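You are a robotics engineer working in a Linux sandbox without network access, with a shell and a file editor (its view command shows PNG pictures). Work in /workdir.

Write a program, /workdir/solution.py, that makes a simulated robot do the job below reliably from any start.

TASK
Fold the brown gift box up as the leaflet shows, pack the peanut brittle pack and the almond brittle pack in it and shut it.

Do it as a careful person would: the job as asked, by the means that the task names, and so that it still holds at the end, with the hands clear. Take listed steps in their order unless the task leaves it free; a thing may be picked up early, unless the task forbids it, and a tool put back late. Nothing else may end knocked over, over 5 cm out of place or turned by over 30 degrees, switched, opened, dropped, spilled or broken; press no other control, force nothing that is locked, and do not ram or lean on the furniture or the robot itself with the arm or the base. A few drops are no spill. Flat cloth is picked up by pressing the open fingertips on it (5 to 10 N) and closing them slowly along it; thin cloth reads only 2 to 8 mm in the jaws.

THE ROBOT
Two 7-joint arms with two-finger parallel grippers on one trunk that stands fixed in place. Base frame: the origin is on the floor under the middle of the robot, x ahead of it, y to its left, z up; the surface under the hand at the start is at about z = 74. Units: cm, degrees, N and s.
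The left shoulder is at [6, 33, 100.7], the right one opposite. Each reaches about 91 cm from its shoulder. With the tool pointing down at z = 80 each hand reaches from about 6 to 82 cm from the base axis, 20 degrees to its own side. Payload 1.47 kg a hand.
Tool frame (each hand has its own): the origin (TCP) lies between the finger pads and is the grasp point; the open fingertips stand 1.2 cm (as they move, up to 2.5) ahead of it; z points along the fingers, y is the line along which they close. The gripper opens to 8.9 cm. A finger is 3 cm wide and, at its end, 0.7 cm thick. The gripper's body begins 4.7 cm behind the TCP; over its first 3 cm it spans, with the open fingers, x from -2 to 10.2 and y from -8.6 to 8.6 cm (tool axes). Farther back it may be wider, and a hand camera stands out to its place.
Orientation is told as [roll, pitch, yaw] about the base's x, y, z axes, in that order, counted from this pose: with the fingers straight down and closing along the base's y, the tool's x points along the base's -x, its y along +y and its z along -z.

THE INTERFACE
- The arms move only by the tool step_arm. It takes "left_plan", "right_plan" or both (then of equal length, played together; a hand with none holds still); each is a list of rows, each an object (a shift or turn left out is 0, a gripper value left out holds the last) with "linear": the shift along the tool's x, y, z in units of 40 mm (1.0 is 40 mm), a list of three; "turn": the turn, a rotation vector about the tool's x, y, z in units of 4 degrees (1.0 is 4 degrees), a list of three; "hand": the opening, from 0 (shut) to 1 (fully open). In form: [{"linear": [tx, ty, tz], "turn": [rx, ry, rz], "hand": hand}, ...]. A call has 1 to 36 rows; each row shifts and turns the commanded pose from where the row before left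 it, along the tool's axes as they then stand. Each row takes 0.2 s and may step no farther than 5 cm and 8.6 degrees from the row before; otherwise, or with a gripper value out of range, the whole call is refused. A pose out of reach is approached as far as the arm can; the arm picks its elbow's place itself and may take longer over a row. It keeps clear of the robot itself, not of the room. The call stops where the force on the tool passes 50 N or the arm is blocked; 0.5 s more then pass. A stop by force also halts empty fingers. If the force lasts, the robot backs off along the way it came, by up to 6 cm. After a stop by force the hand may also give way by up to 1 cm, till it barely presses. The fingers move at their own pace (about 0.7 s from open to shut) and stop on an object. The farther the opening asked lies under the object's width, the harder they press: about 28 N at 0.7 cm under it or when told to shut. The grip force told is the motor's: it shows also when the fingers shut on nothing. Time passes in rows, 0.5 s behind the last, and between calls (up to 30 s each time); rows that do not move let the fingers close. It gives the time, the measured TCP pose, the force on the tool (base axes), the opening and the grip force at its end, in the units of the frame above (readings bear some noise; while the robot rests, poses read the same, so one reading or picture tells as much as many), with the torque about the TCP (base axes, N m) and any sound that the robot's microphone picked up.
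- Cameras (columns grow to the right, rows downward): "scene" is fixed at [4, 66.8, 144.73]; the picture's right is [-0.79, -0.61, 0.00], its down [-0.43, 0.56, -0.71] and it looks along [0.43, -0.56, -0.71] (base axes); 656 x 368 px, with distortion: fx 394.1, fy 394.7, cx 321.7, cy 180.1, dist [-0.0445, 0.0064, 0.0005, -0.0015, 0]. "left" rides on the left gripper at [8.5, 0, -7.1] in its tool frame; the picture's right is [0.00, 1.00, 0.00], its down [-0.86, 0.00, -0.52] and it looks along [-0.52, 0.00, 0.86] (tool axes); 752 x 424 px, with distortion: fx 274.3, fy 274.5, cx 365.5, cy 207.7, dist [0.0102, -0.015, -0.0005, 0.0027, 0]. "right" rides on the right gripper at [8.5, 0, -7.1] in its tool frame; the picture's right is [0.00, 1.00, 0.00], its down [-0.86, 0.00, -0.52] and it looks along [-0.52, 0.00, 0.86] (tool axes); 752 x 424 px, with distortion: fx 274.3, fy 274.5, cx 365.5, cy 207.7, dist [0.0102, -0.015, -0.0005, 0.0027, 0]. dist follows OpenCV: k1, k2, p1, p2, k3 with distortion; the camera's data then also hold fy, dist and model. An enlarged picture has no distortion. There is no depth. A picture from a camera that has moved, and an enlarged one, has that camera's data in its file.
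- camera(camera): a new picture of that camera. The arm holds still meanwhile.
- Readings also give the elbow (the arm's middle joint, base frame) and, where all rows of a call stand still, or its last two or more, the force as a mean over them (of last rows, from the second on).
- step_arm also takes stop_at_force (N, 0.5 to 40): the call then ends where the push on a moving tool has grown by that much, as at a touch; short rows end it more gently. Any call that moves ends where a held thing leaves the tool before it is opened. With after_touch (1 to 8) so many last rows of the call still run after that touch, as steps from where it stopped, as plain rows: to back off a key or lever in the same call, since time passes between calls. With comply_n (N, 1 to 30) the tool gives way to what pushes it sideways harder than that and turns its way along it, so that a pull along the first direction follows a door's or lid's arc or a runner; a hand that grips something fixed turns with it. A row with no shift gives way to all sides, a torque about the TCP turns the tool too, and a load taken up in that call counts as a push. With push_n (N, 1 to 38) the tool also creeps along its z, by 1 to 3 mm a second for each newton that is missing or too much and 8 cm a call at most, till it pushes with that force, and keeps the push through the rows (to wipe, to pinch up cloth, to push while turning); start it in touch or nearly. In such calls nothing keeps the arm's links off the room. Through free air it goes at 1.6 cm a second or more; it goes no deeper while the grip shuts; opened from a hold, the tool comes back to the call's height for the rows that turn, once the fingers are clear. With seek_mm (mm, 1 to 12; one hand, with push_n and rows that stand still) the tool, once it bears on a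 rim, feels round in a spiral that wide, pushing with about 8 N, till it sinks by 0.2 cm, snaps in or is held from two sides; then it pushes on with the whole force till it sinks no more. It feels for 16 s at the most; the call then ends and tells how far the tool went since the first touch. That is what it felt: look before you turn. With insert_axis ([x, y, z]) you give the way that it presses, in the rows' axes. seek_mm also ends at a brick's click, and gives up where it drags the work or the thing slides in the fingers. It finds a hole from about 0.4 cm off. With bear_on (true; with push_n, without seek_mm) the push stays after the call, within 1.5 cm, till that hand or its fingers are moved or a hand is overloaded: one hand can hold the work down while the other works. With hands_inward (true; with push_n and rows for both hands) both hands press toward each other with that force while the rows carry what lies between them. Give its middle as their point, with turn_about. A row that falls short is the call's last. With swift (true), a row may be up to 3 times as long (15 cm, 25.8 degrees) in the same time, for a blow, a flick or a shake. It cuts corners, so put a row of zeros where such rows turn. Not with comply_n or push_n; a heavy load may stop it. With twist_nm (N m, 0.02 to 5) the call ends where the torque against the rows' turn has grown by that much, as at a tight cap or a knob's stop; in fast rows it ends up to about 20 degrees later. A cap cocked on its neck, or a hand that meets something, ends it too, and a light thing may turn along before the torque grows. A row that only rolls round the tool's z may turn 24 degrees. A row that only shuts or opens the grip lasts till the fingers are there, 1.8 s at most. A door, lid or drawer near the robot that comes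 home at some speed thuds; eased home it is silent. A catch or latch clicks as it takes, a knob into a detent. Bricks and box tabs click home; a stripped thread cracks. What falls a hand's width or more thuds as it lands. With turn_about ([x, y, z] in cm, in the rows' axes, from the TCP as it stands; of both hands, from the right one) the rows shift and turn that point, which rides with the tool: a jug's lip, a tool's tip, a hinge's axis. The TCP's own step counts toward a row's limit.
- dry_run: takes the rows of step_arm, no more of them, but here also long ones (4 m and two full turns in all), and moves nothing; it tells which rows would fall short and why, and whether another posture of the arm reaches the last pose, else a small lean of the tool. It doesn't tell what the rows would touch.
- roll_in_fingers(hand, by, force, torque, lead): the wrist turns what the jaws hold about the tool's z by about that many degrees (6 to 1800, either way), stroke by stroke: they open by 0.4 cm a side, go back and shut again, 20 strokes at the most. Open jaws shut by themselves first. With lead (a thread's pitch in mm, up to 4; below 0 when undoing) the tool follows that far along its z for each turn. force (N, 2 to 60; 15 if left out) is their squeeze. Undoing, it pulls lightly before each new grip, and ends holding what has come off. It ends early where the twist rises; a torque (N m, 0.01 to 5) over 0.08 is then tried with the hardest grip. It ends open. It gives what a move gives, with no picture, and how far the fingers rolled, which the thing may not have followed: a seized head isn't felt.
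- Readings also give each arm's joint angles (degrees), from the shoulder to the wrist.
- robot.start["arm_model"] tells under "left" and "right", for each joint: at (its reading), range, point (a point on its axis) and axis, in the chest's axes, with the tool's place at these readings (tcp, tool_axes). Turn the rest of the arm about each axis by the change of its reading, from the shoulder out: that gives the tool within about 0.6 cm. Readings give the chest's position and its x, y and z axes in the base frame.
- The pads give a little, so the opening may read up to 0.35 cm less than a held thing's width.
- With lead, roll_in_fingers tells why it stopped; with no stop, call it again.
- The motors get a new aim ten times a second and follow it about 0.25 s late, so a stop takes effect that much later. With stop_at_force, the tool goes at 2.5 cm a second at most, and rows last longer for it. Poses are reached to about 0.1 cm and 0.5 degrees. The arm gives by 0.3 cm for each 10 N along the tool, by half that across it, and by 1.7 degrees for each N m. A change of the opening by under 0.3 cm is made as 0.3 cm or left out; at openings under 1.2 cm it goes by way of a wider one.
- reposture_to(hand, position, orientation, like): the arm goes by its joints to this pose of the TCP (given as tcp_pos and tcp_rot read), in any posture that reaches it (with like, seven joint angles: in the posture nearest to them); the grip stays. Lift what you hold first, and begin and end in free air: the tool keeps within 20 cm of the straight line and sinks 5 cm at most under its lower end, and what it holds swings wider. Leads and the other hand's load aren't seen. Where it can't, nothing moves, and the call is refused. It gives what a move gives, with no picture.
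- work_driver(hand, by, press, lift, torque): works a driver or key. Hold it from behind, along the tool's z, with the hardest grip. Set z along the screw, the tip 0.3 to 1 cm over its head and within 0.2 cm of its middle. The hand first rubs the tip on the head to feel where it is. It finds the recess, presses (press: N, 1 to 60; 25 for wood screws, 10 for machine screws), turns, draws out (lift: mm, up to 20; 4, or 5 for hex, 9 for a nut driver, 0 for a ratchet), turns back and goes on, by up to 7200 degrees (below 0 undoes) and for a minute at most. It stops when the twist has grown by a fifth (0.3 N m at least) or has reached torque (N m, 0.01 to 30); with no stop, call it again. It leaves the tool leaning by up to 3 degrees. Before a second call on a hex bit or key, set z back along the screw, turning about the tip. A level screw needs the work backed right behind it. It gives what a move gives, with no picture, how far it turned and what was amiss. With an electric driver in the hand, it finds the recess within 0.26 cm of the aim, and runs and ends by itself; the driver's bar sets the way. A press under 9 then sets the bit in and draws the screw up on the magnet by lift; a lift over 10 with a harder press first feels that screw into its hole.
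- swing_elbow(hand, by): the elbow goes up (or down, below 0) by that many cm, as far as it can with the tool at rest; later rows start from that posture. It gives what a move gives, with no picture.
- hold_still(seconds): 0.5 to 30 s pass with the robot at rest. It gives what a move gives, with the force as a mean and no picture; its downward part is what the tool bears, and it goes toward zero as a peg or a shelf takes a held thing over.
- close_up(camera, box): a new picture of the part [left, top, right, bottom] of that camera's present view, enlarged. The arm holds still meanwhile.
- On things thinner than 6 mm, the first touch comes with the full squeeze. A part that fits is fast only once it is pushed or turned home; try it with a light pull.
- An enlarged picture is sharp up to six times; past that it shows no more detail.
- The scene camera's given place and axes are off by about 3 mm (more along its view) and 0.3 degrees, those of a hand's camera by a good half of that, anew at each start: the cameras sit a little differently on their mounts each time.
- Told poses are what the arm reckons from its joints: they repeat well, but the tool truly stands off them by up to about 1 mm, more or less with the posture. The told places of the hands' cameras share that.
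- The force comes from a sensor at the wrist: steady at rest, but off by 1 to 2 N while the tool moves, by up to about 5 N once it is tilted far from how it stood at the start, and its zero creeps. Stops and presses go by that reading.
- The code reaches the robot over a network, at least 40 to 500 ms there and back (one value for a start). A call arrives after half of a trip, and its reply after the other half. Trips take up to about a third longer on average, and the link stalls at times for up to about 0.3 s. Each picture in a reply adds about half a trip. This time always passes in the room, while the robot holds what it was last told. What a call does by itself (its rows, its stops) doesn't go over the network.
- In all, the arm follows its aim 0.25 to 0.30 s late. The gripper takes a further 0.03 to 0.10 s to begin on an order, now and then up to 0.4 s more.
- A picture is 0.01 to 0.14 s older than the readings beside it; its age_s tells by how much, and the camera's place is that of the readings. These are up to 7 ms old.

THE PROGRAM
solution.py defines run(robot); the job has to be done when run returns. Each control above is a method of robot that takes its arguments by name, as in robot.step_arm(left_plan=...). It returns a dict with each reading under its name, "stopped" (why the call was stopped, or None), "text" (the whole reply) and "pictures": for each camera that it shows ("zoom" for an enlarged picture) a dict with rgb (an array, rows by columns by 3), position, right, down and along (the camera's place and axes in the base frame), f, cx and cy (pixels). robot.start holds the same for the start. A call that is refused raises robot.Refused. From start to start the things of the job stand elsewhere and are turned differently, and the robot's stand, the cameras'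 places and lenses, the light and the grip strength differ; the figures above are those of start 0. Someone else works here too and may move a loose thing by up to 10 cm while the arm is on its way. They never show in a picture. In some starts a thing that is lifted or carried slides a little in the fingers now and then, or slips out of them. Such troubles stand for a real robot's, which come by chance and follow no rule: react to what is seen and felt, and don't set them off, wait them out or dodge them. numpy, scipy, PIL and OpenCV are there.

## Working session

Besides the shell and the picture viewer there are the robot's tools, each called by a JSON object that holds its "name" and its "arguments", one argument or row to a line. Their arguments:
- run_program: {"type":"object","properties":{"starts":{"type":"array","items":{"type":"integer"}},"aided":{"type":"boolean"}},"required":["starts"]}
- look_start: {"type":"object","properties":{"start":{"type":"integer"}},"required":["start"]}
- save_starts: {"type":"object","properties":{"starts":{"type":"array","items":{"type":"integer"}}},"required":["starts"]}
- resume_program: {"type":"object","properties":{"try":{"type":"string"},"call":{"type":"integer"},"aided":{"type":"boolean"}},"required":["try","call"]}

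Start 0 reads:
time_s: 0.0
left_tcp_pos: [44.98, 10.99, 104.49]
left_tcp_rot: [0.0, 0.0, 0.1]
left_ft_force: [0.0, 0.0, 0.0]
left_wrist_torque: [0.0, 0.0, 0.0]
left_grip_width: 8.87
left_grip_force: 0.0
left_joint angles: [32.3, -6.2, -2.7, 110.9, -0.3, 75.2, -150.2]
left_elbow: [7.9, 32.09, 130.4]
right_tcp_pos: [43.68, -31.83, 104.85]
right_tcp_rot: [0.0, 0.0, 0.0]
right_ft_force: [0.0, 0.0, 0.0]
right_wrist_torque: [0.0, 0.0, 0.0]
right_grip_width: 8.87
right_grip_force: 0.0
right_joint angles: [62.5, -32.6, -47.2, 122.3, -23.6, 81.9, -156.2]
right_elbow: [3.48, -46.11, 127.32]
chest position: [-0.02, -0.0, 100.71]
chest axes: [[1.0, 0.0004, 0.0], [-0.0004, 1.0, 0.0], [0.0, 0.0, 1.0]]
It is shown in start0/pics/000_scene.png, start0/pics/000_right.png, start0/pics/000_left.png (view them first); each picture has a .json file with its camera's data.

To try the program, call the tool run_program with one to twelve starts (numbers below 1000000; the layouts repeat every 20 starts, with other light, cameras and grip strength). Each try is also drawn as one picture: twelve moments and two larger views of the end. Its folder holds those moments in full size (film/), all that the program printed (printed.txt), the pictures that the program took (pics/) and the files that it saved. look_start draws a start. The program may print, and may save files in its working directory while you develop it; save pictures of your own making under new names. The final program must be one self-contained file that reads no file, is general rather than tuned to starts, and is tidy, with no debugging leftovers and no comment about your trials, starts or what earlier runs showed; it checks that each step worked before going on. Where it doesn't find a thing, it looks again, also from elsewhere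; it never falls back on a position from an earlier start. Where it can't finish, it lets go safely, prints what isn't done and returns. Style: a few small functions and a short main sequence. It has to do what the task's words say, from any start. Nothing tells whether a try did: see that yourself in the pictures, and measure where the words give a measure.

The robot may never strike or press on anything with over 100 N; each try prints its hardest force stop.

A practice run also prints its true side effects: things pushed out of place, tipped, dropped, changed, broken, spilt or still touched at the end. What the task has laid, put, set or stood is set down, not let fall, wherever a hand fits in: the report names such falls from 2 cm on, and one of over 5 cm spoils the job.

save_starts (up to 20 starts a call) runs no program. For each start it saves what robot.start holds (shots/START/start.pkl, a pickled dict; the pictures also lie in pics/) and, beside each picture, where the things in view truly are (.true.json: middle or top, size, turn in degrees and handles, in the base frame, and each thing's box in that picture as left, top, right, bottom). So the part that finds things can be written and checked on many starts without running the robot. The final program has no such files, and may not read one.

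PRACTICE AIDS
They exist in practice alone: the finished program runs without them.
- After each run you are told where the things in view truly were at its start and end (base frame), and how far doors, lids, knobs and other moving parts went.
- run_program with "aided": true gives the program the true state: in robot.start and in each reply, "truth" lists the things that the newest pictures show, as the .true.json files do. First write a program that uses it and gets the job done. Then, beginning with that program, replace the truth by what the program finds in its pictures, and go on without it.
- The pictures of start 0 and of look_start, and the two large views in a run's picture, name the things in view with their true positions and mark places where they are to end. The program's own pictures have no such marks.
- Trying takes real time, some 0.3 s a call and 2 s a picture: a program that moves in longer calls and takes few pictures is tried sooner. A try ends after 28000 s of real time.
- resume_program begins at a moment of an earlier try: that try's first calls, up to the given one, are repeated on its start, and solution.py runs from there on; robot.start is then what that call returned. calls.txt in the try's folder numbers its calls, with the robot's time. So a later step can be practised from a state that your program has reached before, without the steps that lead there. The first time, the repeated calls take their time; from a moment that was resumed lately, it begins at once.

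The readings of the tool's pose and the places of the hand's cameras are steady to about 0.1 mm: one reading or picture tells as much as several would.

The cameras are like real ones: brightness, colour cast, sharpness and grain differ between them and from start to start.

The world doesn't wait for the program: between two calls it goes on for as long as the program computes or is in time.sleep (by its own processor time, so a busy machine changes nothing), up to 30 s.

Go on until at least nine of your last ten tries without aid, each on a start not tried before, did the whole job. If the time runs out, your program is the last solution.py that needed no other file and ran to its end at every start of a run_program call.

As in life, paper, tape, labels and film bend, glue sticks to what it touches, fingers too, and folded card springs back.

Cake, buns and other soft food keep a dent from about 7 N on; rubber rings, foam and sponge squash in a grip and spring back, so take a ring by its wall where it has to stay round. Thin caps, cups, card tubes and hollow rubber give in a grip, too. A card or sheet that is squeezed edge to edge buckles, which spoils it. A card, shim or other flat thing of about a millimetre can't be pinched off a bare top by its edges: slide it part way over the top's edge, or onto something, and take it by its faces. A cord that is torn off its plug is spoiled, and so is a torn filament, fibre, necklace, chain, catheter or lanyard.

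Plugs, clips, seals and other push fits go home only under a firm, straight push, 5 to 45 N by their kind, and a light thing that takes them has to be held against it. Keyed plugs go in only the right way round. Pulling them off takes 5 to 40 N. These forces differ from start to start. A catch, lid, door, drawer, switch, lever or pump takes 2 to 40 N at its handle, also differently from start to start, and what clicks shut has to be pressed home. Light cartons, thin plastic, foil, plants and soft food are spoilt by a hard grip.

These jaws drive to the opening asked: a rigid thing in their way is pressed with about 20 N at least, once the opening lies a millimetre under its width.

```bash
cd /workdir; ls -laR . | head -50; cat start0/pics/*.json; nproc; free -g; python3 -c "import sys, numpy, scipy, cv2; print(sys.version, numpy.__version__, scipy.__version__, cv2.__version__)"
```

```text
.:
total 16
drwxr-xr-x  4 agent agent 4096 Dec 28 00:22 .
drwxr-xr-x 22 root  root  4096 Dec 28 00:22 ..
drwxr-xr-x  2 agent agent 4096 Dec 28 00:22 pics
drwxr-xr-x  3 agent agent 4096 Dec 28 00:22 start0

./pics:
total 8
drwxr-xr-x 2 agent agent 4096 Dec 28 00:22 .
drwxr-xr-x 4 agent agent 4096 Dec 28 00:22 ..

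./start0:
total 12
drwxr-xr-x 3 agent agent 4096 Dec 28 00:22 .
drwxr-xr-x 4 agent agent 4096 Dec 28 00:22 ..
drwxr-xr-x 2 agent agent 4096 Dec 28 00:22 pics

./start0/pics:
total 1204
drwxr-xr-x 2 agent agent   4096 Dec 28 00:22 .
drwxr-xr-x 3 agent agent   4096 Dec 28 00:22 ..
-rw-r--r-- 1 agent agent    268 Jan  1  1970 000_left.json
-rw-r--r-- 1 agent agent 438610 Jan  1  1970 000_left.png
-rw-r--r-- 1 agent agent    269 Jan  1  1970 000_right.json
-rw-r--r-- 1 agent agent 443711 Jan  1  1970 000_right.png
-rw-r--r-- 1 agent agent    273 Jan  1  1970 000_scene.json
-rw-r--r-- 1 agent agent 321595 Jan  1  1970 000_scene.png
{"position": [36.42, 11.0, 111.68], "right": [-0.0018, 1.0, 0.0014], "down": [0.8547, 0.0007, 0.519], "along": [0.519, 0.0022, -0.8547], "f": 274.3, "cx": 365.5, "cy": 207.7, "fy": 274.5, "dist": [0.0102, -0.015, -0.0005, 0.0027, 0], "model": "radial", "age_s": 0.038}{"position": [35.16, -31.79, 111.86], "right": [-0.001, 1.0, 0.0017], "down": [0.8547, -0.0, 0.5191], "along": [0.5191, 0.0019, -0.8547], "f": 274.3, "cx": 365.5, "cy": 207.7, "fy": 274.5, "dist": [0.0102, -0.015, -0.0005, 0.0027, 0], "model": "radial", "age_s": 0.038}{"position": [4.0, 66.8, 144.73], "right": [-0.7903, -0.6128, 0.0], "down": [-0.4344, 0.5602, -0.7054], "along": [0.4322, -0.5574, -0.7088], "f": 394.1, "cx": 321.7, "cy": 180.1, "fy": 394.7, "dist": [-0.0445, 0.0064, 0.0005, -0.0015, 0], "model": "radial", "age_s": 0.072}2
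               total        used        free      shared  buff/cache   available
Mem:               3           0           3           0           0           3
Swap:              0           0           0
3.13.15 (main, Aug  5 2026, 12:25:43) [GCC 15.3.0] 2.3.5 1.16.1 4.12.0
```

View /workdir/start0/pics/000_scene.png

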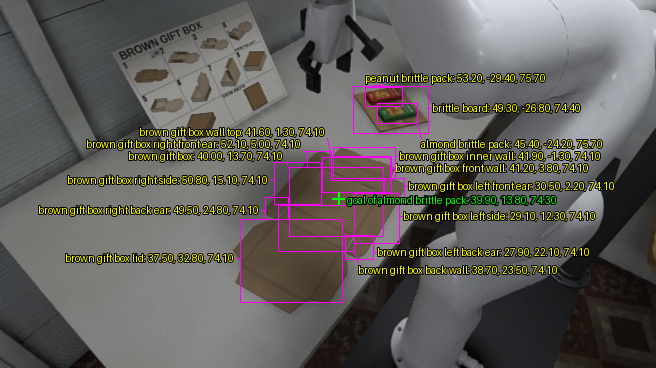

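View /workdir/start0/pics/000_right.png

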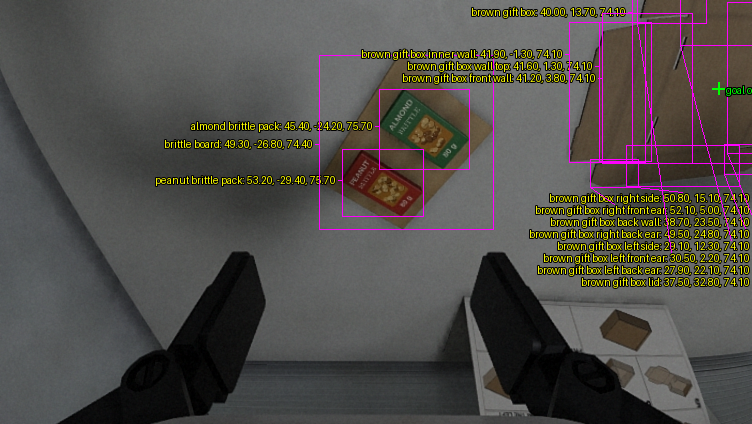

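View /workdir/start0/pics/000_left.png

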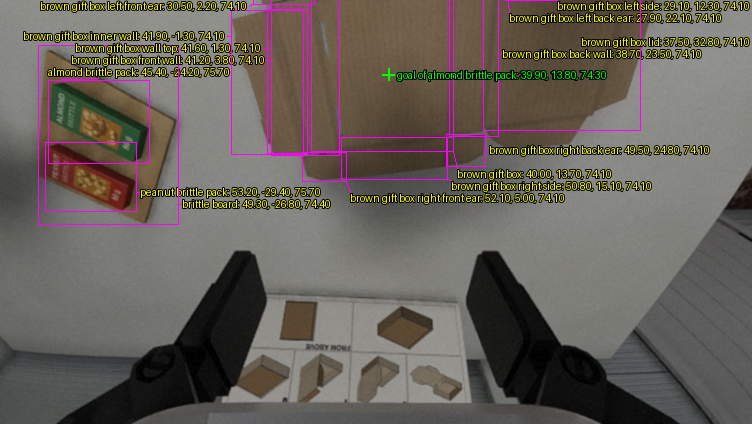

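{"name": "save_starts", "arguments": {
  "starts": [0,1,2,3,4,5,6,7,8,9,10,11,12,13,14,15,16,17,18,19]
}}

```text
shots/0: start.pkl, pics/000_scene.true.json, pics/000_right.true.json, pics/000_left.true.json
shots/1: start.pkl, pics/000_scene.true.json, pics/000_right.true.json, pics/000_left.true.json
shots/2: start.pkl, pics/000_scene.true.json, pics/000_right.true.json, pics/000_left.true.json
shots/3: start.pkl, pics/000_scene.true.json, pics/000_right.true.json, pics/000_left.true.json
shots/4: start.pkl, pics/000_scene.true.json, pics/000_right.true.json, pics/000_left.true.json
shots/5: start.pkl, pics/000_scene.true.json, pics/000_right.true.json, pics/000_left.true.json
shots/6: start.pkl, pics/000_scene.true.json, pics/000_right.true.json, pics/000_left.true.json
shots/7: start.pkl, pics/000_scene.true.json, pics/000_right.true.json, pics/000_left.true.json
shots/8: start.pkl, pics/000_scene.true.json, pics/000_right.true.json, pics/000_left.true.json
shots/9: start.pkl, pics/000_scene.true.json, pics/000_right.true.json, pics/000_left.true.json
shots/10: start.pkl, pics/000_scene.true.json, pics/000_right.true.json, pics/000_left.true.json
shots/11: start.pkl, pics/000_scene.true.json, pics/000_right.true.json, pics/000_left.true.json
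shots/12: start.pkl, pics/000_scene.true.json, pics/000_right.true.json, pics/000_left.true.json
shots/13: start.pkl, pics/000_scene.true.json, pics/000_right.true.json, pics/000_left.true.json
shots/14: start.pkl, pics/000_scene.true.json, pics/000_right.true.json, pics/000_left.true.json
shots/15: start.pkl, pics/000_scene.true.json, pics/000_right.true.json, pics/000_left.true.json
shots/16: start.pkl, pics/000_scene.true.json, pics/000_right.true.json, pics/000_left.true.json
shots/17: start.pkl, pics/000_scene.true.json, pics/000_right.true.json, pics/000_left.true.json
shots/18: start.pkl, pics/000_scene.true.json, pics/000_right.true.json, pics/000_left.true.json
shots/19: start.pkl, pics/000_scene.true.json, pics/000_right.true.json, pics/000_left.true.json
```

```bash
cd /workdir; ls -R shots/0; cat shots/0/pics/000_scene.true.json; python3 -c "
import pickle
s=pickle.load(open('shots/0/start.pkl','rb'))
for k,v in s.items():
    if k=='pictures':
        for c,p in v.items(): print(c,{a:(b if a!='rgb' else b.shape) for a,b in p.items()})
    else: print(k,v)
"
```

```text
shots/0:
pics
start.pkl

shots/0/pics:
000_left.json
000_left.png
000_left.true.json
000_right.json
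000_right.png
000_right.true.json
000_scene.json
000_scene.png
000_scene.true.json
{"time_s": 0.0, "things": [{"name": "brown gift box", "centre": [40.0, 13.7, 74.1], "size": [17.3, 15.3, 0.3], "yaw": 7.0, "tilt": 0, "foot_top_z": [74.0, 74.3], "box": [289, 167, 383, 236]}, {"name": "peanut brittle pack", "centre": [53.2, -29.4, 75.7], "size": [5.2, 10.8, 1.8], "yaw": 146.0, "tilt": 0, "foot_top_z": [74.8, 76.6], "box": [365, 87, 402, 106]}, {"name": "brown gift box inside", "top": [39.9, 13.8, 74.3], "size": [14.6, 11.6], "yaw": 7.0}, {"name": "almond brittle pack", "centre": [45.4, -24.2, 75.7], "size": [5.2, 10.8, 1.8], "yaw": 146.0, "tilt": 0, "foot_top_z": [74.8, 76.6], "box": [377, 103, 417, 123]}, {"name": "brown gift box right side", "centre": [50.8, 15.1, 74.1], "moves": "turns", "axis": [0.13, -0.99, 0.0], "pivot": [48.5, 14.8, 74.1], "now": 0.0, "shut_open": [90.0, 0.0], "box": [274, 162, 321, 204]}, {"name": "brittle board", "centre": [49.3, -26.8, 74.4], "size": [20.0, 16.0, 0.8], "yaw": 146.0, "tilt": 0, "foot_top_z": [74.0, 74.8], "box": [353, 86, 428, 133]}, {"name": "brown gift box front wall", "centre": [41.2, 3.8, 74.1], "moves": "turns", "axis": [-0.99, -0.13, 0.0], "pivot": [41.0, 6.1, 74.1], "now": -0.0, "shut_open": [90.0, 0.0], "box": [322, 157, 391, 192]}, {"name": "brown gift box right front ear", "centre": [52.1, 5.0, 74.1], "handles": [[51.9, 2.7, 74.1]], "moves": "turns", "axis": [-0.99, -0.13, 0.0], "pivot": [51.8, 7.8, 74.1], "now": -0.0, "shut_open": [90.0, 0.0], "box": [307, 151, 331, 167]}, {"name": "brown gift box wall top", "centre": [41.6, 1.3, 74.1], "moves": "turns", "axis": [-0.99, -0.13, 0.0], "pivot": [41.5, 1.6, 74.1], "now": -0.0, "shut_open": [90.0, 0.0], "box": [331, 156, 390, 180]}, {"name": "brown gift box inner wall", "centre":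 [41.9, -1.3, 74.1], "handles": [[42.1, -2.7, 74.1]], "moves": "turns", "axis": [-0.99, -0.13, 0.0], "pivot": [41.6, 0.9, 74.1], "now": 0.0, "shut_open": [90.0, 0.0], "box": [333, 147, 395, 178]}, {"name": "brown gift box back wall", "centre": [38.7, 23.5, 74.1], "moves": "turns", "axis": [0.99, 0.13, 0.0], "pivot": [39.0, 21.3, 74.1], "now": -0.0, "shut_open": [90.0, 0.0], "box": [278, 205, 354, 251]}, {"name": "brown gift box right back ear", "centre": [49.5, 24.8, 74.1], "handles": [[48.9, 26.7, 74.1]], "moves": "turns", "axis": [0.99, 0.13, 0.0], "pivot": [49.9, 22.3, 74.1], "now": 0.0, "shut_open": [90.0, 0.0], "box": [265, 197, 288, 219]}, {"name": "brown gift box left side", "centre": [29.1, 12.3, 74.1], "moves": "turns", "axis": [-0.13, 0.99, 0.0], "pivot": [31.4, 12.6, 74.1], "now": 0.0, "shut_open": [90.0, 0.0], "box": [354, 193, 399, 243]}, {"name": "brown gift box left front ear", "centre": [30.5, 2.2, 74.1], "handles": [[31.7, 0.1, 74.1]], "moves": "turns", "axis": [-0.99, -0.13, 0.0], "pivot": [30.0, 5.0, 74.1], "now": -0.0, "shut_open": [90.0, 0.0], "box": [384, 178, 404, 199]}, {"name": "brown gift box left back ear", "centre": [27.9, 22.1, 74.1], "handles": [[28.6, 24.1, 74.1]], "moves": "turns", "axis": [0.99, 0.13, 0.0], "pivot": [28.1, 19.5, 74.1], "now": 0.0, "shut_open": [90.0, 0.0], "box": [345, 235, 373, 259]}, {"name": "brown gift box lid", "centre": [37.5, 32.8, 74.1], "moves": "turns", "axis": [0.99, 0.13, 0.0], "pivot": [38.4, 25.7, 74.1], "now": 0.0, "shut_open": [90.0, 0.0], "box": [240, 219, 342, 302]}]}stopped None
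text time_s: 0.0
left_tcp_pos: [44.98, 10.99, 104.49]
left_tcp_rot: [0.0, 0.0, 0.1]
left_ft_force: [0.0, 0.0, 0.0]
left_wrist_torque: [0.0, 0.0, 0.0]
left_grip_width: 8.87
left_grip_force: 0.0
left_joint angles: [32.3, -6.2, -2.7, 110.9, -0.3, 75.2, -150.2]
left_elbow: [7.9, 32.09, 130.4]
right_tcp_pos: [43.68, -31.83, 104.85]
right_tcp_rot: [0.0, 0.0, 0.0]
right_ft_force: [0.0, 0.0, 0.0]
right_wrist_torque: [0.0, 0.0, 0.0]
right_grip_width: 8.87
right_grip_force: 0.0
right_joint angles: [62.5, -32.6, -47.2, 122.3, -23.6, 81.9, -156.2]
right_elbow: [3.48, -46.11, 127.32]
chest position: [-0.02, -0.0, 100.71]
chest axes: [[1.0, 0.0004, 0.0], [-0.0004, 1.0, 0.0], [0.0, 0.0, 1.0]]
time_s 0.0
left_tcp_pos [44.98, 10.99, 104.49]
left_tcp_rot [0.0, 0.0, 0.1]
left_ft_force [0.0, 0.0, 0.0]
left_wrist_torque [0.0, 0.0, 0.0]
left_grip_width 8.87
left_grip_force 0.0
left_joint angles [32.3, -6.2, -2.7, 110.9, -0.3, 75.2, -150.2]
left_elbow [7.9, 32.09, 130.4]
right_tcp_pos [43.68, -31.83, 104.85]
right_tcp_rot [0.0, 0.0, 0.0]
right_ft_force [0.0, 0.0, 0.0]
right_wrist_torque [0.0, 0.0, 0.0]
right_grip_width 8.87
right_grip_force 0.0
right_joint angles [62.5, -32.6, -47.2, 122.3, -23.6, 81.9, -156.2]
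right_elbow [3.48, -46.11, 127.32]
chest position [-0.02, -0.0, 100.71]
chest axes [[1.0, 0.0004, 0.0], [-0.0004, 1.0, 0.0], [0.0, 0.0, 1.0]]
scene {'position': array([  4.  ,  66.8 , 144.73]), 'right': array([-0.7903, -0.6128,  0.    ]), 'down': array([-0.4344,  0.5602, -0.7054]), 'along': array([ 0.4322, -0.5574, -0.7088]), 'f': 394.1, 'cx': 321.7, 'cy': 180.1, 'fy': 394.7, 'dist': array([-0.0445,  0.0064,  0.0005, -0.0015,  0.    ]), 'model': 'radial', 'age_s': 0.072, 'rgb': (368, 656, 3)}
right {'position': array([ 35.16, -31.79, 111.86]), 'right': array([-0.001 ,  1.    ,  0.0017]), 'down': array([ 0.8547, -0.    ,  0.5191]), 'along': array([ 0.5191,  0.0019, -0.8547]), 'f': 274.3, 'cx': 365.5, 'cy': 207.7, 'fy': 274.5, 'dist': array([ 0.0102, -0.015 , -0.0005,  0.0027,  0.    ]), 'model': 'radial', 'age_s': 0.038, 'rgb': (424, 752, 3)}
left {'position': array([ 36.42,  11.  , 111.68]), 'right': array([-0.0018,  1.    ,  0.0014]), 'down': array([8.547e-01, 7.000e-04, 5.190e-01]), 'along': array([ 0.519 ,  0.0022, -0.8547]), 'f': 274.3, 'cx': 365.5, 'cy': 207.7, 'fy': 274.5, 'dist': array([ 0.0102, -0.015 , -0.0005,  0.0027,  0.    ]), 'model': 'radial', 'age_s': 0.038, 'rgb': (424, 752, 3)}
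arm_model {'left': {'at': [32.3, -6.16, -2.67, 110.9, -0.28, 75.24, -150.23], 'range': [[-175.0, 175.0], [-116.0, 118.0], [-175.0, 175.0], [-3.0, 181.0], [-175.0, 175.0], [-95.0, 178.0], [-175.0, 175.0]], 'point': [[6.0, 33.0, 0.0], [6.0, 33.0, 0.0], [3.34, 34.68, 29.13], [7.88, 32.1, 29.69], [38.38, 14.74, 28.47], [38.38, 14.74, 28.47], [44.98, 10.96, 18.77]], 'axis': [[0.0, 0.0, -1.0], [0.5344, 0.8452, 0.0], [0.0907, -0.0574, -0.9942], [0.4947, 0.8691, -0.005], [-0.8398, 0.4795, 0.2545], [0.4958, 0.8685, -0.0002], [-0.0002, 0.0004, 1.0]], 'slides': [False, False, False, False, False, False, False], 'tcp': [44.98, 10.96, 3.79], 'tool_axes': [[-1.0, -0.0008, -0.0002], [-0.0008, 1.0, -0.0004], [0.0002, -0.0004, -1.0]]}, 'right': {'at': [62.54, -32.63, -47.2, 122.29, -23.57, 81.92, -156.25], 'range': [[-175.0, 175.0], [-116.0, 118.0], [-175.0, 175.0], [-3.0, 181.0], [-175.0, 175.0], [-95.0, 178.0], [-175.0, 175.0]], 'point': [[6.0, -33.0, 0.0], [6.0, -33.0, 0.0], [-1.29, -47.02, 24.68], [3.52, -46.13, 26.6], [36.72, -34.91, 28.83], [36.72, -34.91, 28.83], [43.68, -31.85, 19.13]], 'axis': [[0.0, 0.0, 1.0], [-0.8873, 0.4612, 0.0], [-0.2486, -0.4784, 0.8422], [-0.3179, 0.8617, 0.3956], [0.9063, 0.3987, -0.1403], [-0.4027, 0.9153, -0.0003], [0.0003, -0.0002, -1.0]], 'slides': [False, False, False, False, False, False, False], 'tcp': [43.68, -31.85, 4.15], 'tool_axes': [[-1.0, 0.0, -0.0003], [0.0, 1.0, -0.0002], [0.0003, -0.0002, -1.0]]}}
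```

```bash
cd /workdir; mkdir -p dev; cat > dev/mont.py <<'E'
import pickle, numpy as np, cv2
for cam in ['scene','left','right']:
  for part in range(2):
    ims=[]
    for i in range(part*10,part*10+10):
        s=pickle.load(open(f'shots/{i}/start.pkl','rb'))
        im=s['pictures'][cam]['rgb'][:,:,::-1].copy()
        im=cv2.resize(im,(656,368))
        cv2.putText(im,str(i),(5,25),0,0.9,(0,255,255),2)
        ims.append(im)
    ims+= [np.zeros_like(im)]*2
    cv2.imwrite(f'dev/m_{cam}{part}.jpg',np.vstack([np.hstack(ims[r*3:r*3+3]) for r in range(4)]))
E
python3 dev/mont.py
```

```text
(no output)
```

View /workdir/dev/m_scene0.jpg

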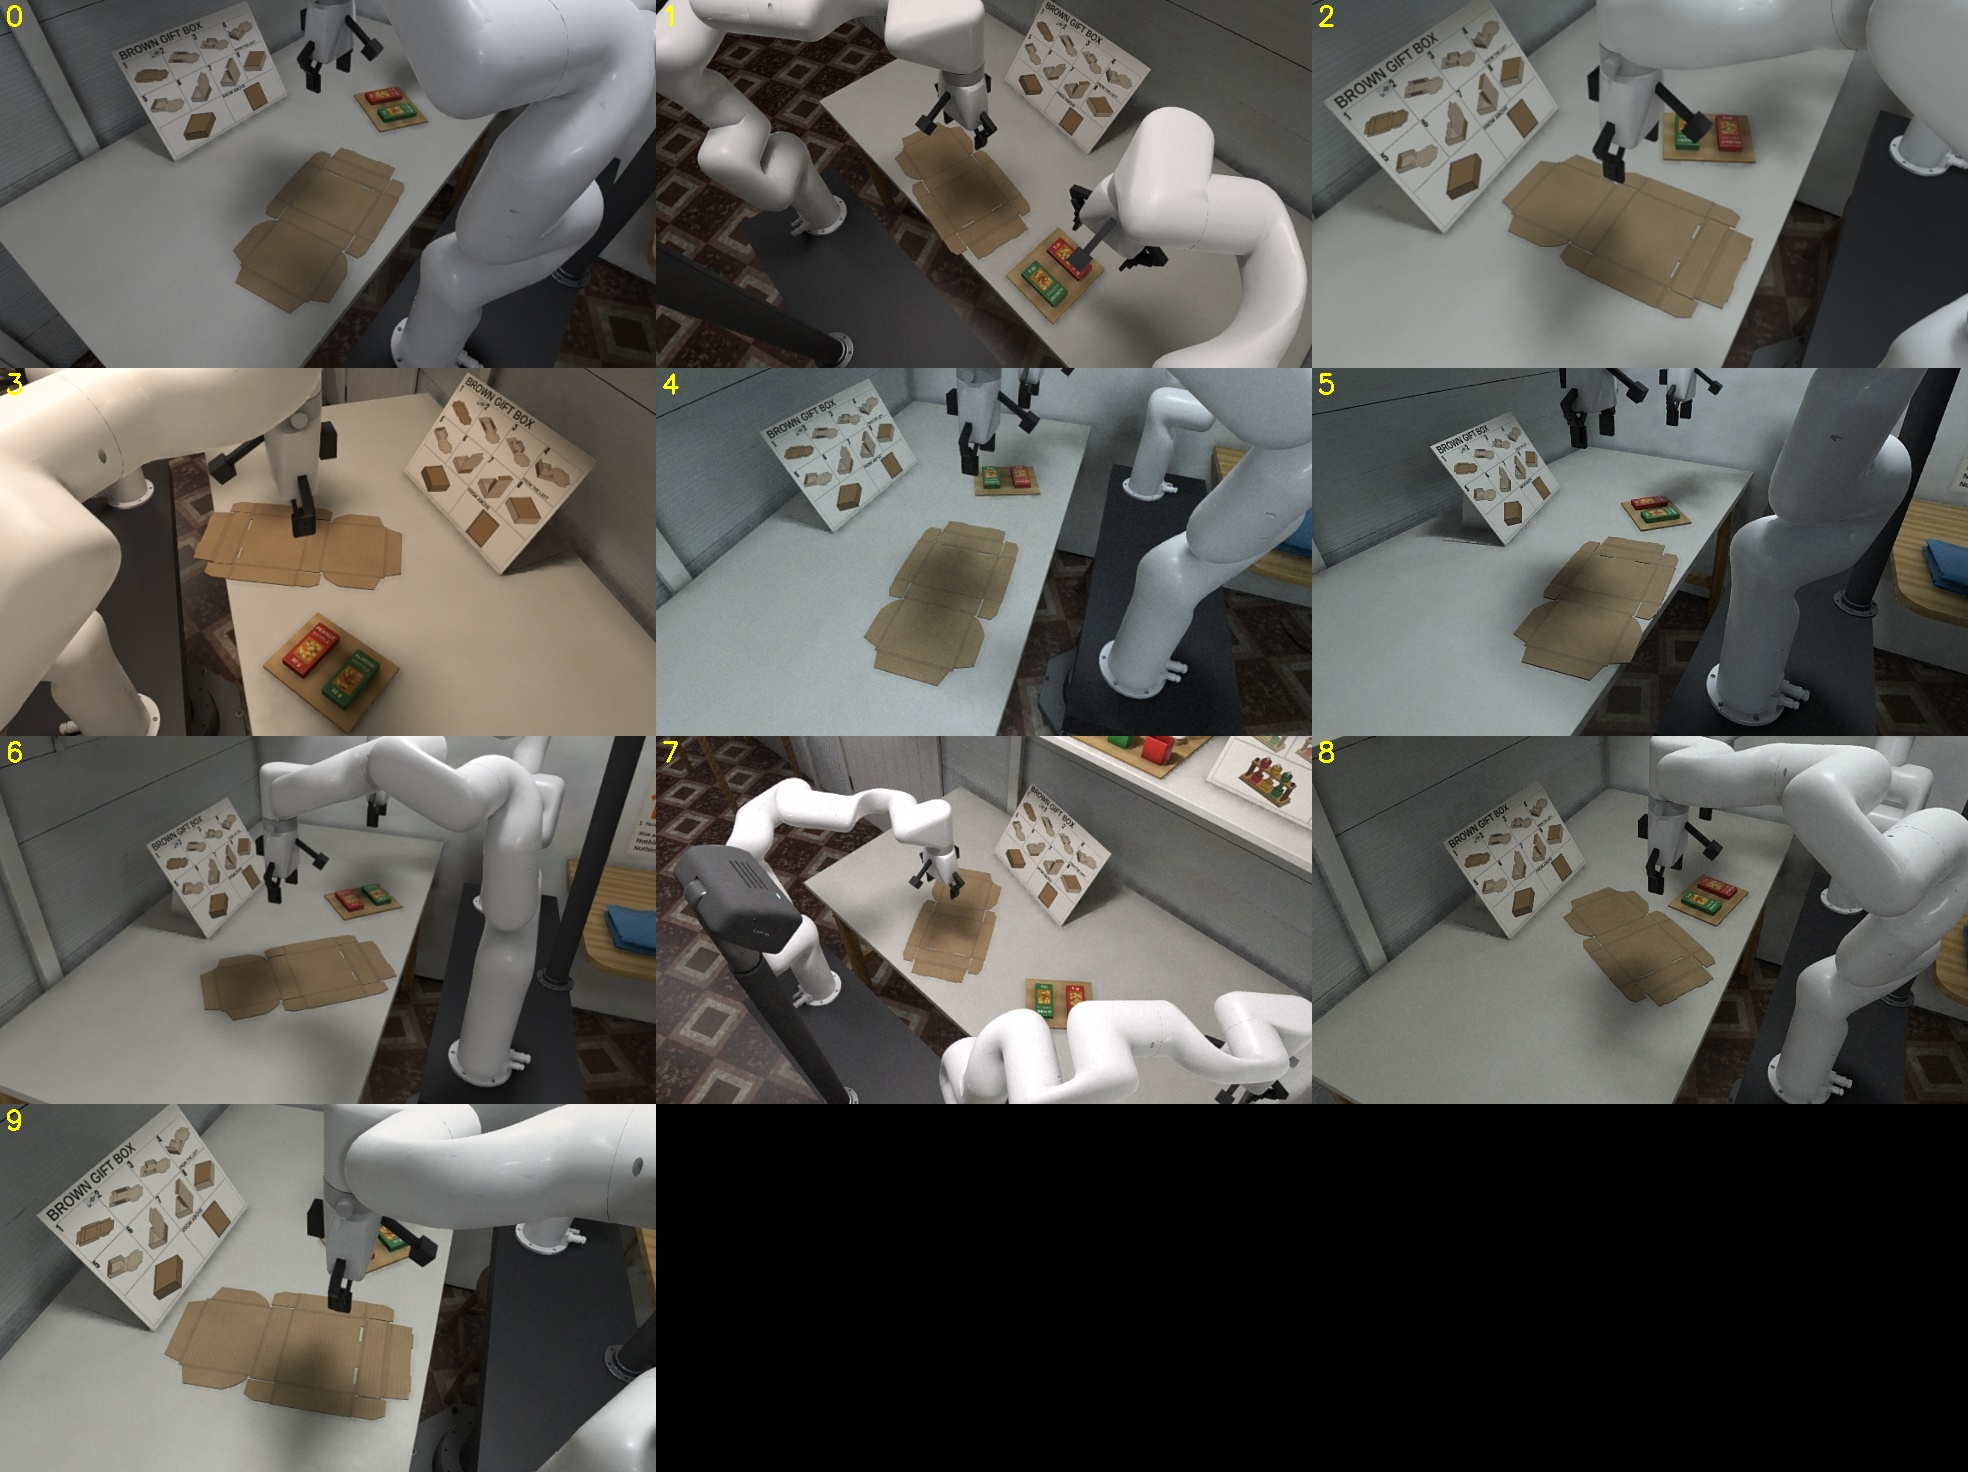

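View /workdir/dev/m_scene1.jpg

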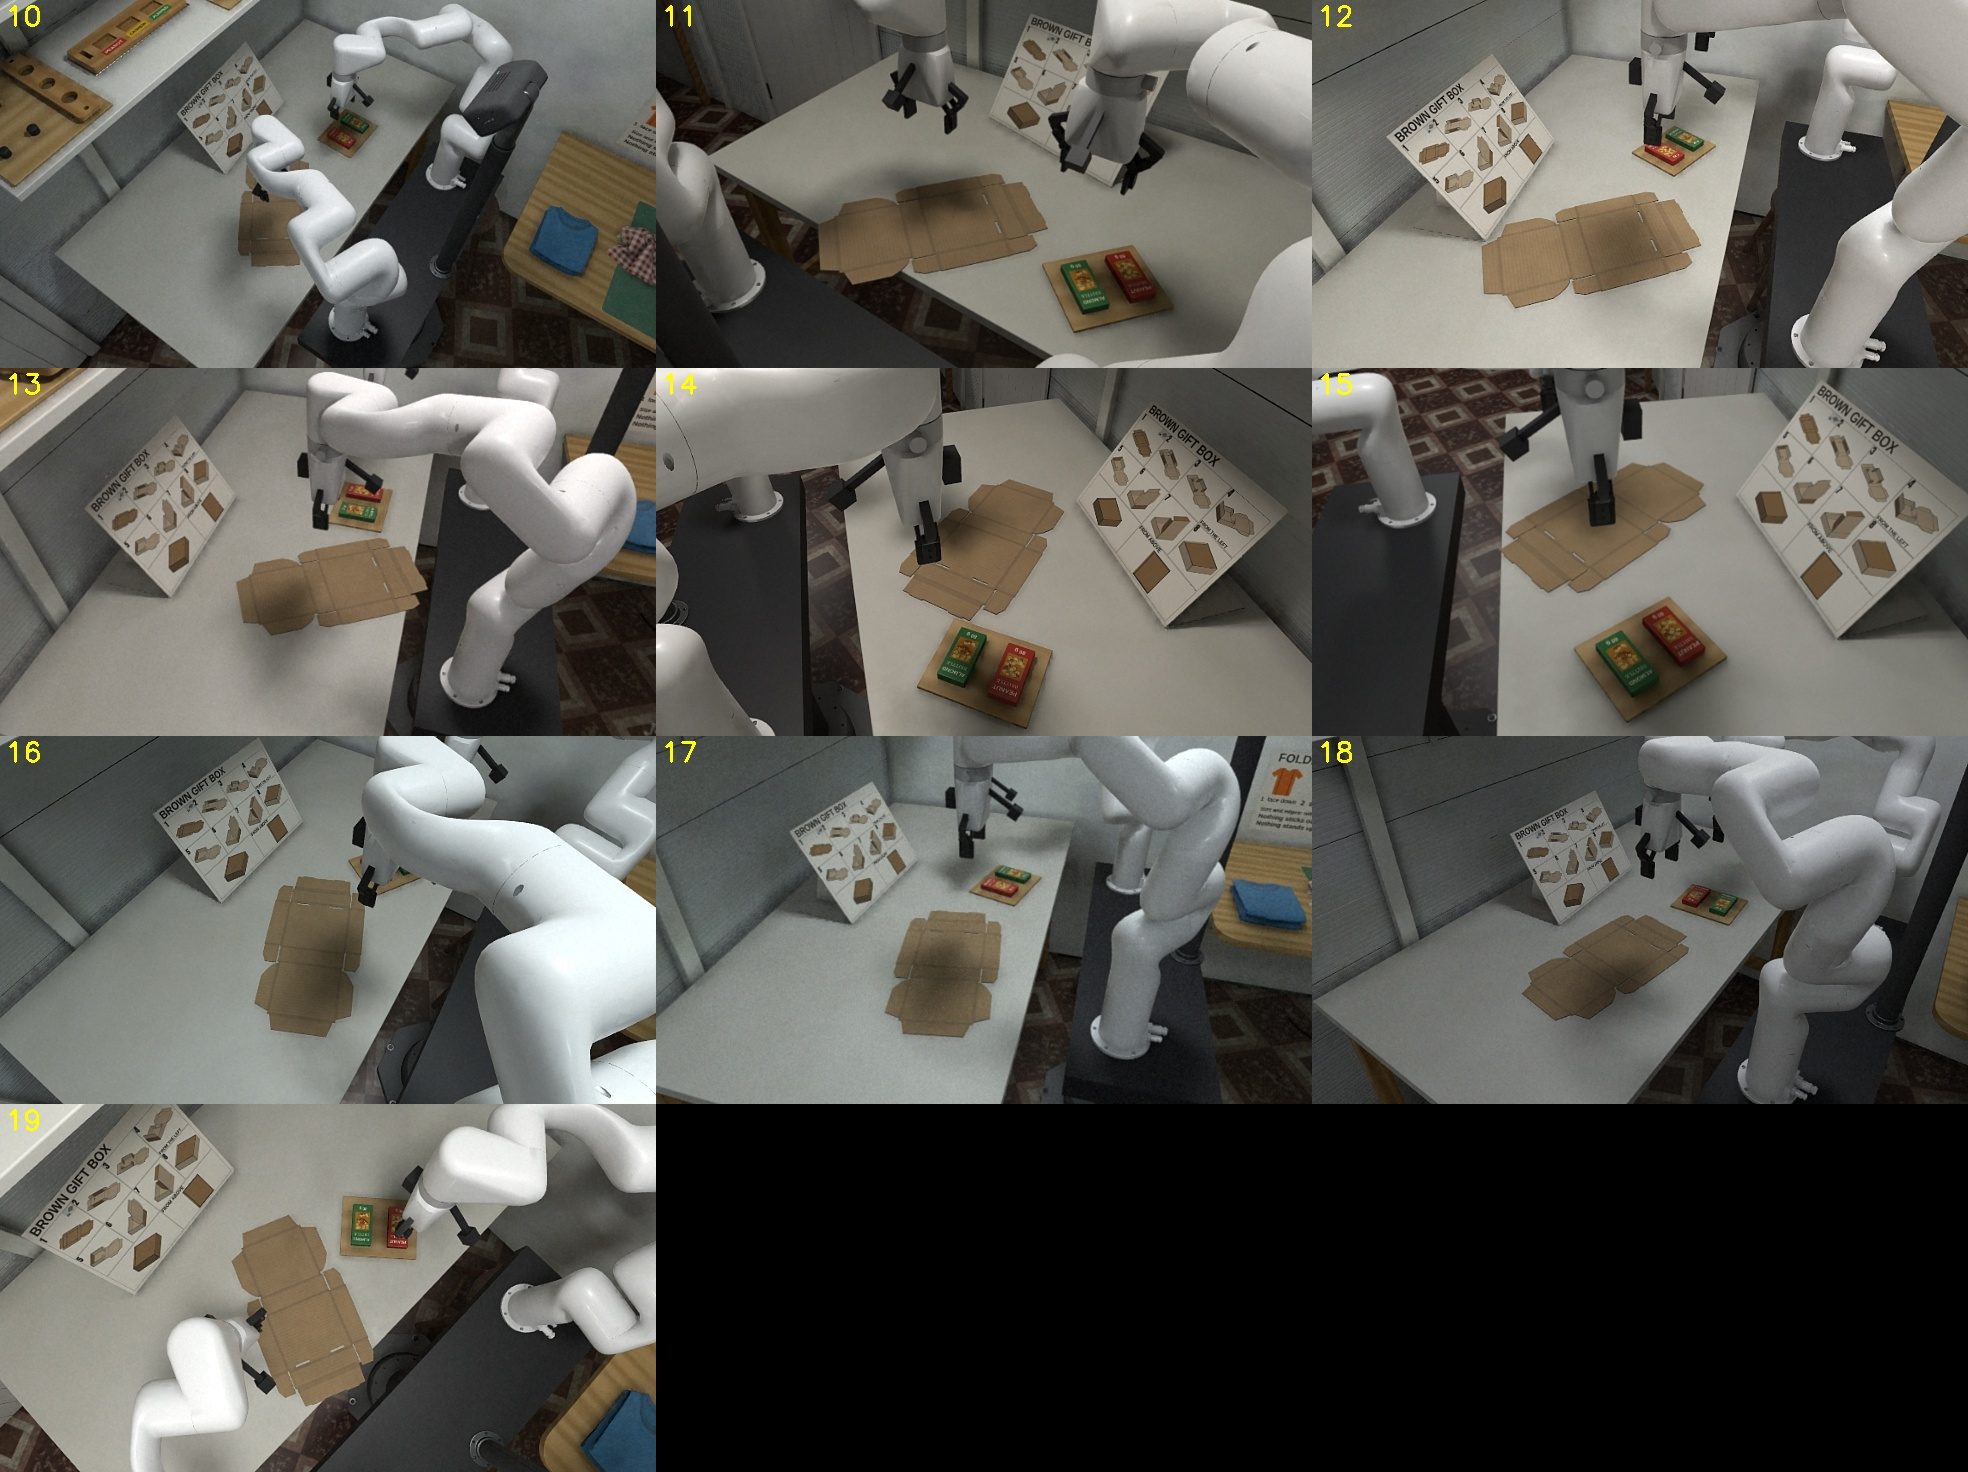

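```bash
cd /workdir; cat > dev/truth.py <<'E'
import json, pickle, numpy as np
for i in range(20):
    T={}
    for c in ['scene','left','right']:
        for t in json.load(open(f'shots/{i}/pics/000_{c}.true.json'))['things']: T[t['name']]=t
    s=pickle.load(open(f'shots/{i}/start.pkl','rb'))
    b=T['brown gift box']
    print(i,'box',b['centre'],b['size'],b['yaw'],'|',[(n[:6],T[n]['centre'],T[n]['size'],T[n]['yaw']) for n in T if 'brown' not in n], s['left_tcp_pos'],s['right_tcp_pos'], s['pictures']['scene']['position'])
E
python3 dev/truth.py
```

```text
0 box [40.0, 13.7, 74.1] [17.3, 15.3, 0.3] 7.0 | [('peanut', [53.2, -29.4, 75.7], [5.2, 10.8, 1.8], 146.0), ('almond', [45.4, -24.2, 75.7], [5.2, 10.8, 1.8], 146.0), ('brittl', [49.3, -26.8, 74.4], [20.0, 16.0, 0.8], 146.0)] [44.98, 10.99, 104.49] [43.68, -31.83, 104.85] [  4.    66.8  144.73]
1 box [39.9, 10.0, 74.1] [17.3, 15.3, 0.3] -9.0 | [('peanut', [46.0, -21.5, 75.7], [5.2, 10.8, 1.8], 180.0), ('almond', [36.6, -21.4, 75.7], [5.2, 10.8, 1.8], 180.0), ('brittl', [41.3, -21.5, 74.4], [20.0, 16.0, 0.8], 180.0)] [38.26, 8.43, 105.95] [37.64, -26.92, 108.37] [  6.39 -30.56 162.91]
2 box [47.8, 15.3, 74.1] [17.3, 15.3, 0.3] -89.0 | [('peanut', [45.5, -17.6, 75.7], [5.2, 10.8, 1.8], 26.0), ('almond', [53.9, -13.4, 75.7], [5.2, 10.8, 1.8], 26.0)] [48.75, 21.23, 99.62] [37.24, -12.02, 107.03] [ 24.4   63.97 145.3 ]
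3 box [39.5, 5.2, 74.1] [17.3, 15.3, 0.3] -113.0 | [('peanut', [40.6, -27.1, 75.7], [5.2, 10.8, 1.8], -55.0), ('almond', [45.9, -34.8, 75.7], [5.2, 10.8, 1.8], -55.0), ('brittl', [43.3, -31.0, 74.4], [20.0, 16.0, 0.8], -55.0)] [44.99, 10.92, 101.81] [39.65, -23.8, 108.25] [ 30.11 -73.56 150.48]
4 box [48.0, 19.1, 74.1] [17.3, 15.3, 0.3] 3.0 | [('peanut', [43.7, -24.6, 75.7], [5.2, 10.8, 1.8], 22.0), ('almond', [52.4, -21.2, 75.7], [5.2, 10.8, 1.8], 22.0), ('brittl', [48.1, -22.9, 74.4], [20.0, 16.0, 0.8], 22.0)] [42.89, 17.44, 104.63] [42.09, -19.31, 103.33] [ 20.91  79.88 140.81]
5 box [41.3, 13.8, 74.1] [17.3, 15.3, 0.3] 9.0 | [('peanut', [50.2, -24.5, 75.7], [5.2, 10.8, 1.8], 135.0), ('almond', [43.5, -17.9, 75.7], [5.2, 10.8, 1.8], 135.0), ('brittl', [46.8, -21.2, 74.4], [20.0, 16.0, 0.8], 135.0)] [43.17, 16.76, 107.51] [40.68, -22.03, 103.74] [  3.17  78.14 125.95]
6 box [46.4, 14.7, 74.1] [17.3, 15.3, 0.3] -54.0 | [('peanut', [49.2, -19.1, 75.7], [5.2, 10.8, 1.8], -139.0), ('almond', [42.1, -25.3, 75.7], [5.2, 10.8, 1.8], -139.0), ('brittl', [45.6, -22.2, 74.4], [20.0, 16.0, 0.8], -139.0)] [54.89, 17.47, 97.58] [42.07, -19.31, 103.7] [ 14.11 107.67 150.6 ]
7 box [47.9, 19.4, 74.1] [17.3, 15.3, 0.3] -59.0 | [('peanut', [55.4, -26.0, 75.7], [5.2, 10.8, 1.8], 130.0), ('almond', [49.3, -18.8, 75.7], [5.2, 10.8, 1.8], 130.0)] [45.96, 19.05, 99.84] [45.62, -66.09, 107.21] [-14.69 -54.53 202.59]
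8 box [49.3, 11.6, 74.1] [17.3, 15.3, 0.3] -121.0 | [('peanut', [41.2, -21.4, 75.7], [5.2, 10.8, 1.8], 79.0), ('almond', [42.9, -12.1, 75.7], [5.2, 10.8, 1.8], 79.0), ('brittl', [42.0, -16.8, 74.4], [20.0, 16.0, 0.8], 79.0)] [41.62, 20.22, 104.9] [43.71, -15.33, 104.03] [ 11.28  97.05 159.54]
9 box [47.5, 14.1, 74.1] [17.3, 15.3, 0.3] -82.0 | [('peanut', [49.0, -14.4, 75.7], [5.2, 10.8, 1.8], -135.0), ('almond', [42.3, -21.0, 75.7], [5.2, 10.8, 1.8], -135.0), ('brittl', [45.6, -17.7, 74.4], [20.0, 16.0, 0.8], -135.0)] [42.3, 18.79, 101.58] [43.6, -15.56, 106.03] [ 33.59  60.68 149.21]
10 box [46.4, 16.8, 74.1] [17.3, 15.3, 0.3] -144.0 | [('peanut', [46.9, -26.1, 75.7], [5.2, 10.8, 1.8], -92.0), ('almond', [46.6, -35.5, 75.7], [5.2, 10.8, 1.8], -92.0), ('brittl', [46.7, -30.8, 74.4], [20.0, 16.0, 0.8], -92.0)] [41.69, 19.97, 104.37] [42.39, -18.55, 103.18] [-14.7   76.95 224.41]
11 box [45.4, 7.2, 74.1] [17.3, 15.3, 0.3] 50.0 | [('peanut', [49.0, -29.5, 75.7], [5.2, 10.8, 1.8], 138.0), ('almond', [42.0, -23.3, 75.7], [5.2, 10.8, 1.8], 138.0), ('brittl', [45.5, -26.4, 74.4], [20.0, 16.0, 0.8], 138.0)] [44.38, 13.15, 98.4] [40.96, -21.58, 102.75] [-17.26 -38.24 148.24]
12 box [51.1, 19.7, 74.1] [17.3, 15.3, 0.3] -54.0 | [('peanut', [49.3, -14.0, 75.7], [5.2, 10.8, 1.8], -115.0), ('almond', [45.3, -22.6, 75.7], [5.2, 10.8, 1.8], -115.0), ('brittl', [47.3, -18.3, 74.4], [20.0, 16.0, 0.8], -115.0)] [43.24, 16.46, 103.78] [41.95, -19.69, 107.69] [ 27.21  80.   143.61]
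13 box [36.4, 10.3, 74.1] [17.3, 15.3, 0.3] -61.0 | [('peanut', [40.6, -23.6, 75.7], [5.2, 10.8, 1.8], 89.0), ('almond', [40.7, -14.2, 75.7], [5.2, 10.8, 1.8], 89.0), ('brittl', [40.7, -18.9, 74.4], [20.0, 16.0, 0.8], 89.0)] [41.92, 19.65, 104.66] [40.4, -22.58, 108.24] [ 23.41  93.46 169.78]
14 box [54.9, 0.3, 74.1] [17.3, 15.3, 0.3] -46.0 | [('peanut', [52.0, -31.7, 75.7], [5.2, 10.8, 1.8], 141.0), ('almond', [44.6, -25.9, 75.7], [5.2, 10.8, 1.8], 141.0), ('brittl', [48.3, -28.8, 74.4], [20.0, 16.0, 0.8], 141.0)] [45.23, 9.6, 98.96] [40.08, -23.24, 104.41] [ 34.13 -69.65 144.52]
15 box [45.5, 18.9, 74.1] [17.3, 15.3, 0.3] -56.0 | [('peanut', [56.2, -12.2, 75.7], [5.2, 10.8, 1.8], -156.0), ('almond', [47.6, -16.0, 75.7], [5.2, 10.8, 1.8], -156.0), ('brittl', [51.9, -14.1, 74.4], [20.0, 16.0, 0.8], -156.0)] [40.73, 21.89, 103.9] [45.35, -9.24, 104.58] [ 40.93 -59.79 141.92]
16 box [55.2, 2.7, 74.1] [17.3, 15.3, 0.3] 24.0 | [('peanut', [50.2, -23.7, 75.7], [5.2, 10.8, 1.8], -123.0), ('almond', [45.1, -31.6, 75.7], [5.2, 10.8, 1.8], -123.0), ('brittl', [47.6, -27.6, 74.4], [20.0, 16.0, 0.8], -123.0)] [38.57, 6.8, 107.97] [37.66, -26.76, 107.17] [ 24.67  49.51 159.45]
17 box [50.4, 13.6, 74.1] [17.3, 15.3, 0.3] 10.0 | [('peanut', [44.5, -17.8, 75.7], [5.2, 10.8, 1.8], -105.0), ('almond', [42.0, -26.9, 75.7], [5.2, 10.8, 1.8], -105.0), ('brittl', [43.2, -22.3, 74.4], [20.0, 16.0, 0.8], -105.0)] [43.58, 15.66, 106.7] [51.24, -18.53, 97.49] [ 16.58 110.77 154.37]
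18 box [55.3, 14.3, 74.1] [17.3, 15.3, 0.3] -9.0 | [('peanut', [52.1, -20.5, 75.7], [5.2, 10.8, 1.8], -177.0), ('almond', [42.7, -21.0, 75.7], [5.2, 10.8, 1.8], -177.0), ('brittl', [47.4, -20.8, 74.4], [20.0, 16.0, 0.8], -177.0)] [41.49, 20.48, 108.33] [42.99, -17.09, 101.83] [ -7.13 100.74 157.41]
19 box [41.8, 10.1, 74.1] [17.3, 15.3, 0.3] -113.0 | [('peanut', [44.0, -24.9, 75.7], [5.2, 10.8, 1.8], 41.0), ('almond', [51.1, -18.8, 75.7], [5.2, 10.8, 1.8], 41.0), ('brittl', [47.6, -21.9, 74.4], [20.0, 16.0, 0.8], 41.0)] [48.82, 21.66, 99.63] [41.2, -21.07, 101.9] [ 37.92   9.97 179.5 ]
```

```bash
cd /workdir; cat > dev/base.py <<'E'
import numpy as np, cv2
from scipy.spatial.transform import Rotation as Rot
R0 = np.diag([-1.0, 1.0, -1.0])
def rot_of(rpy):
    return Rot.from_euler('xyz', rpy, degrees=True).as_matrix() @ R0
def rows_to(p, R, p1, R1, hand=None, step=3.0, turn=6.0):
    rv = Rot.from_matrix(R.T @ R1).as_rotvec()
    n = max(1, int(np.ceil(max(np.linalg.norm(p1-p)/step, np.degrees(np.linalg.norm(rv))/turn))))
    rows=[]
    for i in range(n):
        Ri = R @ Rot.from_rotvec(rv*i/n).as_matrix()
        r = {'linear': (Ri.T @ (p1-p)/n/4).tolist(), 'turn': (np.degrees(rv)/n/4).tolist()}
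        if hand is not None: r['hand']=hand
        rows.append(r)
    return rows
def save(name, pic):
    cv2.imwrite(name+'.png', pic['rgb'][:,:,::-1])
E
cat > dev/e1.py <<'E'
def run(robot):
    s = robot.start
    def go(side, p1, rpy, hand=None):
        nonlocal s
        rows = rows_to(np.array(s[side+'_tcp_pos']), rot_of(s[side+'_tcp_rot']), np.array(p1,float), rot_of(rpy), hand)
        s = robot.step_arm(**{side+'_plan': rows})
        print(s['text']); print(list(s.keys()), list(s.get('pictures',{}).keys()))
    go('left', [45, 4, 104], [0,-25,0])
    r = robot.camera(camera='left'); print(r['text'], list(r.keys()))
    r = robot.close_up(camera='scene', box=[100,0,300,170])
    go('left', [50, 4, 100], [0,-25,0], 0.0)
    r = robot.camera(camera='left')
    r = robot.close_up(camera='left', box=[180,40,560,300])
    go('left', [41, 17, 104], [0,31,0], 1.0)
    r = robot.camera(camera='left')
    for b in ([200,80,400,240],[380,80,580,240],[200,200,400,360],[380,200,580,360]):
        r = robot.close_up(camera='left', box=b)
    print(r['text'])
E
cat dev/base.py dev/e1.py > solution.py
```

```text
(no output)
```

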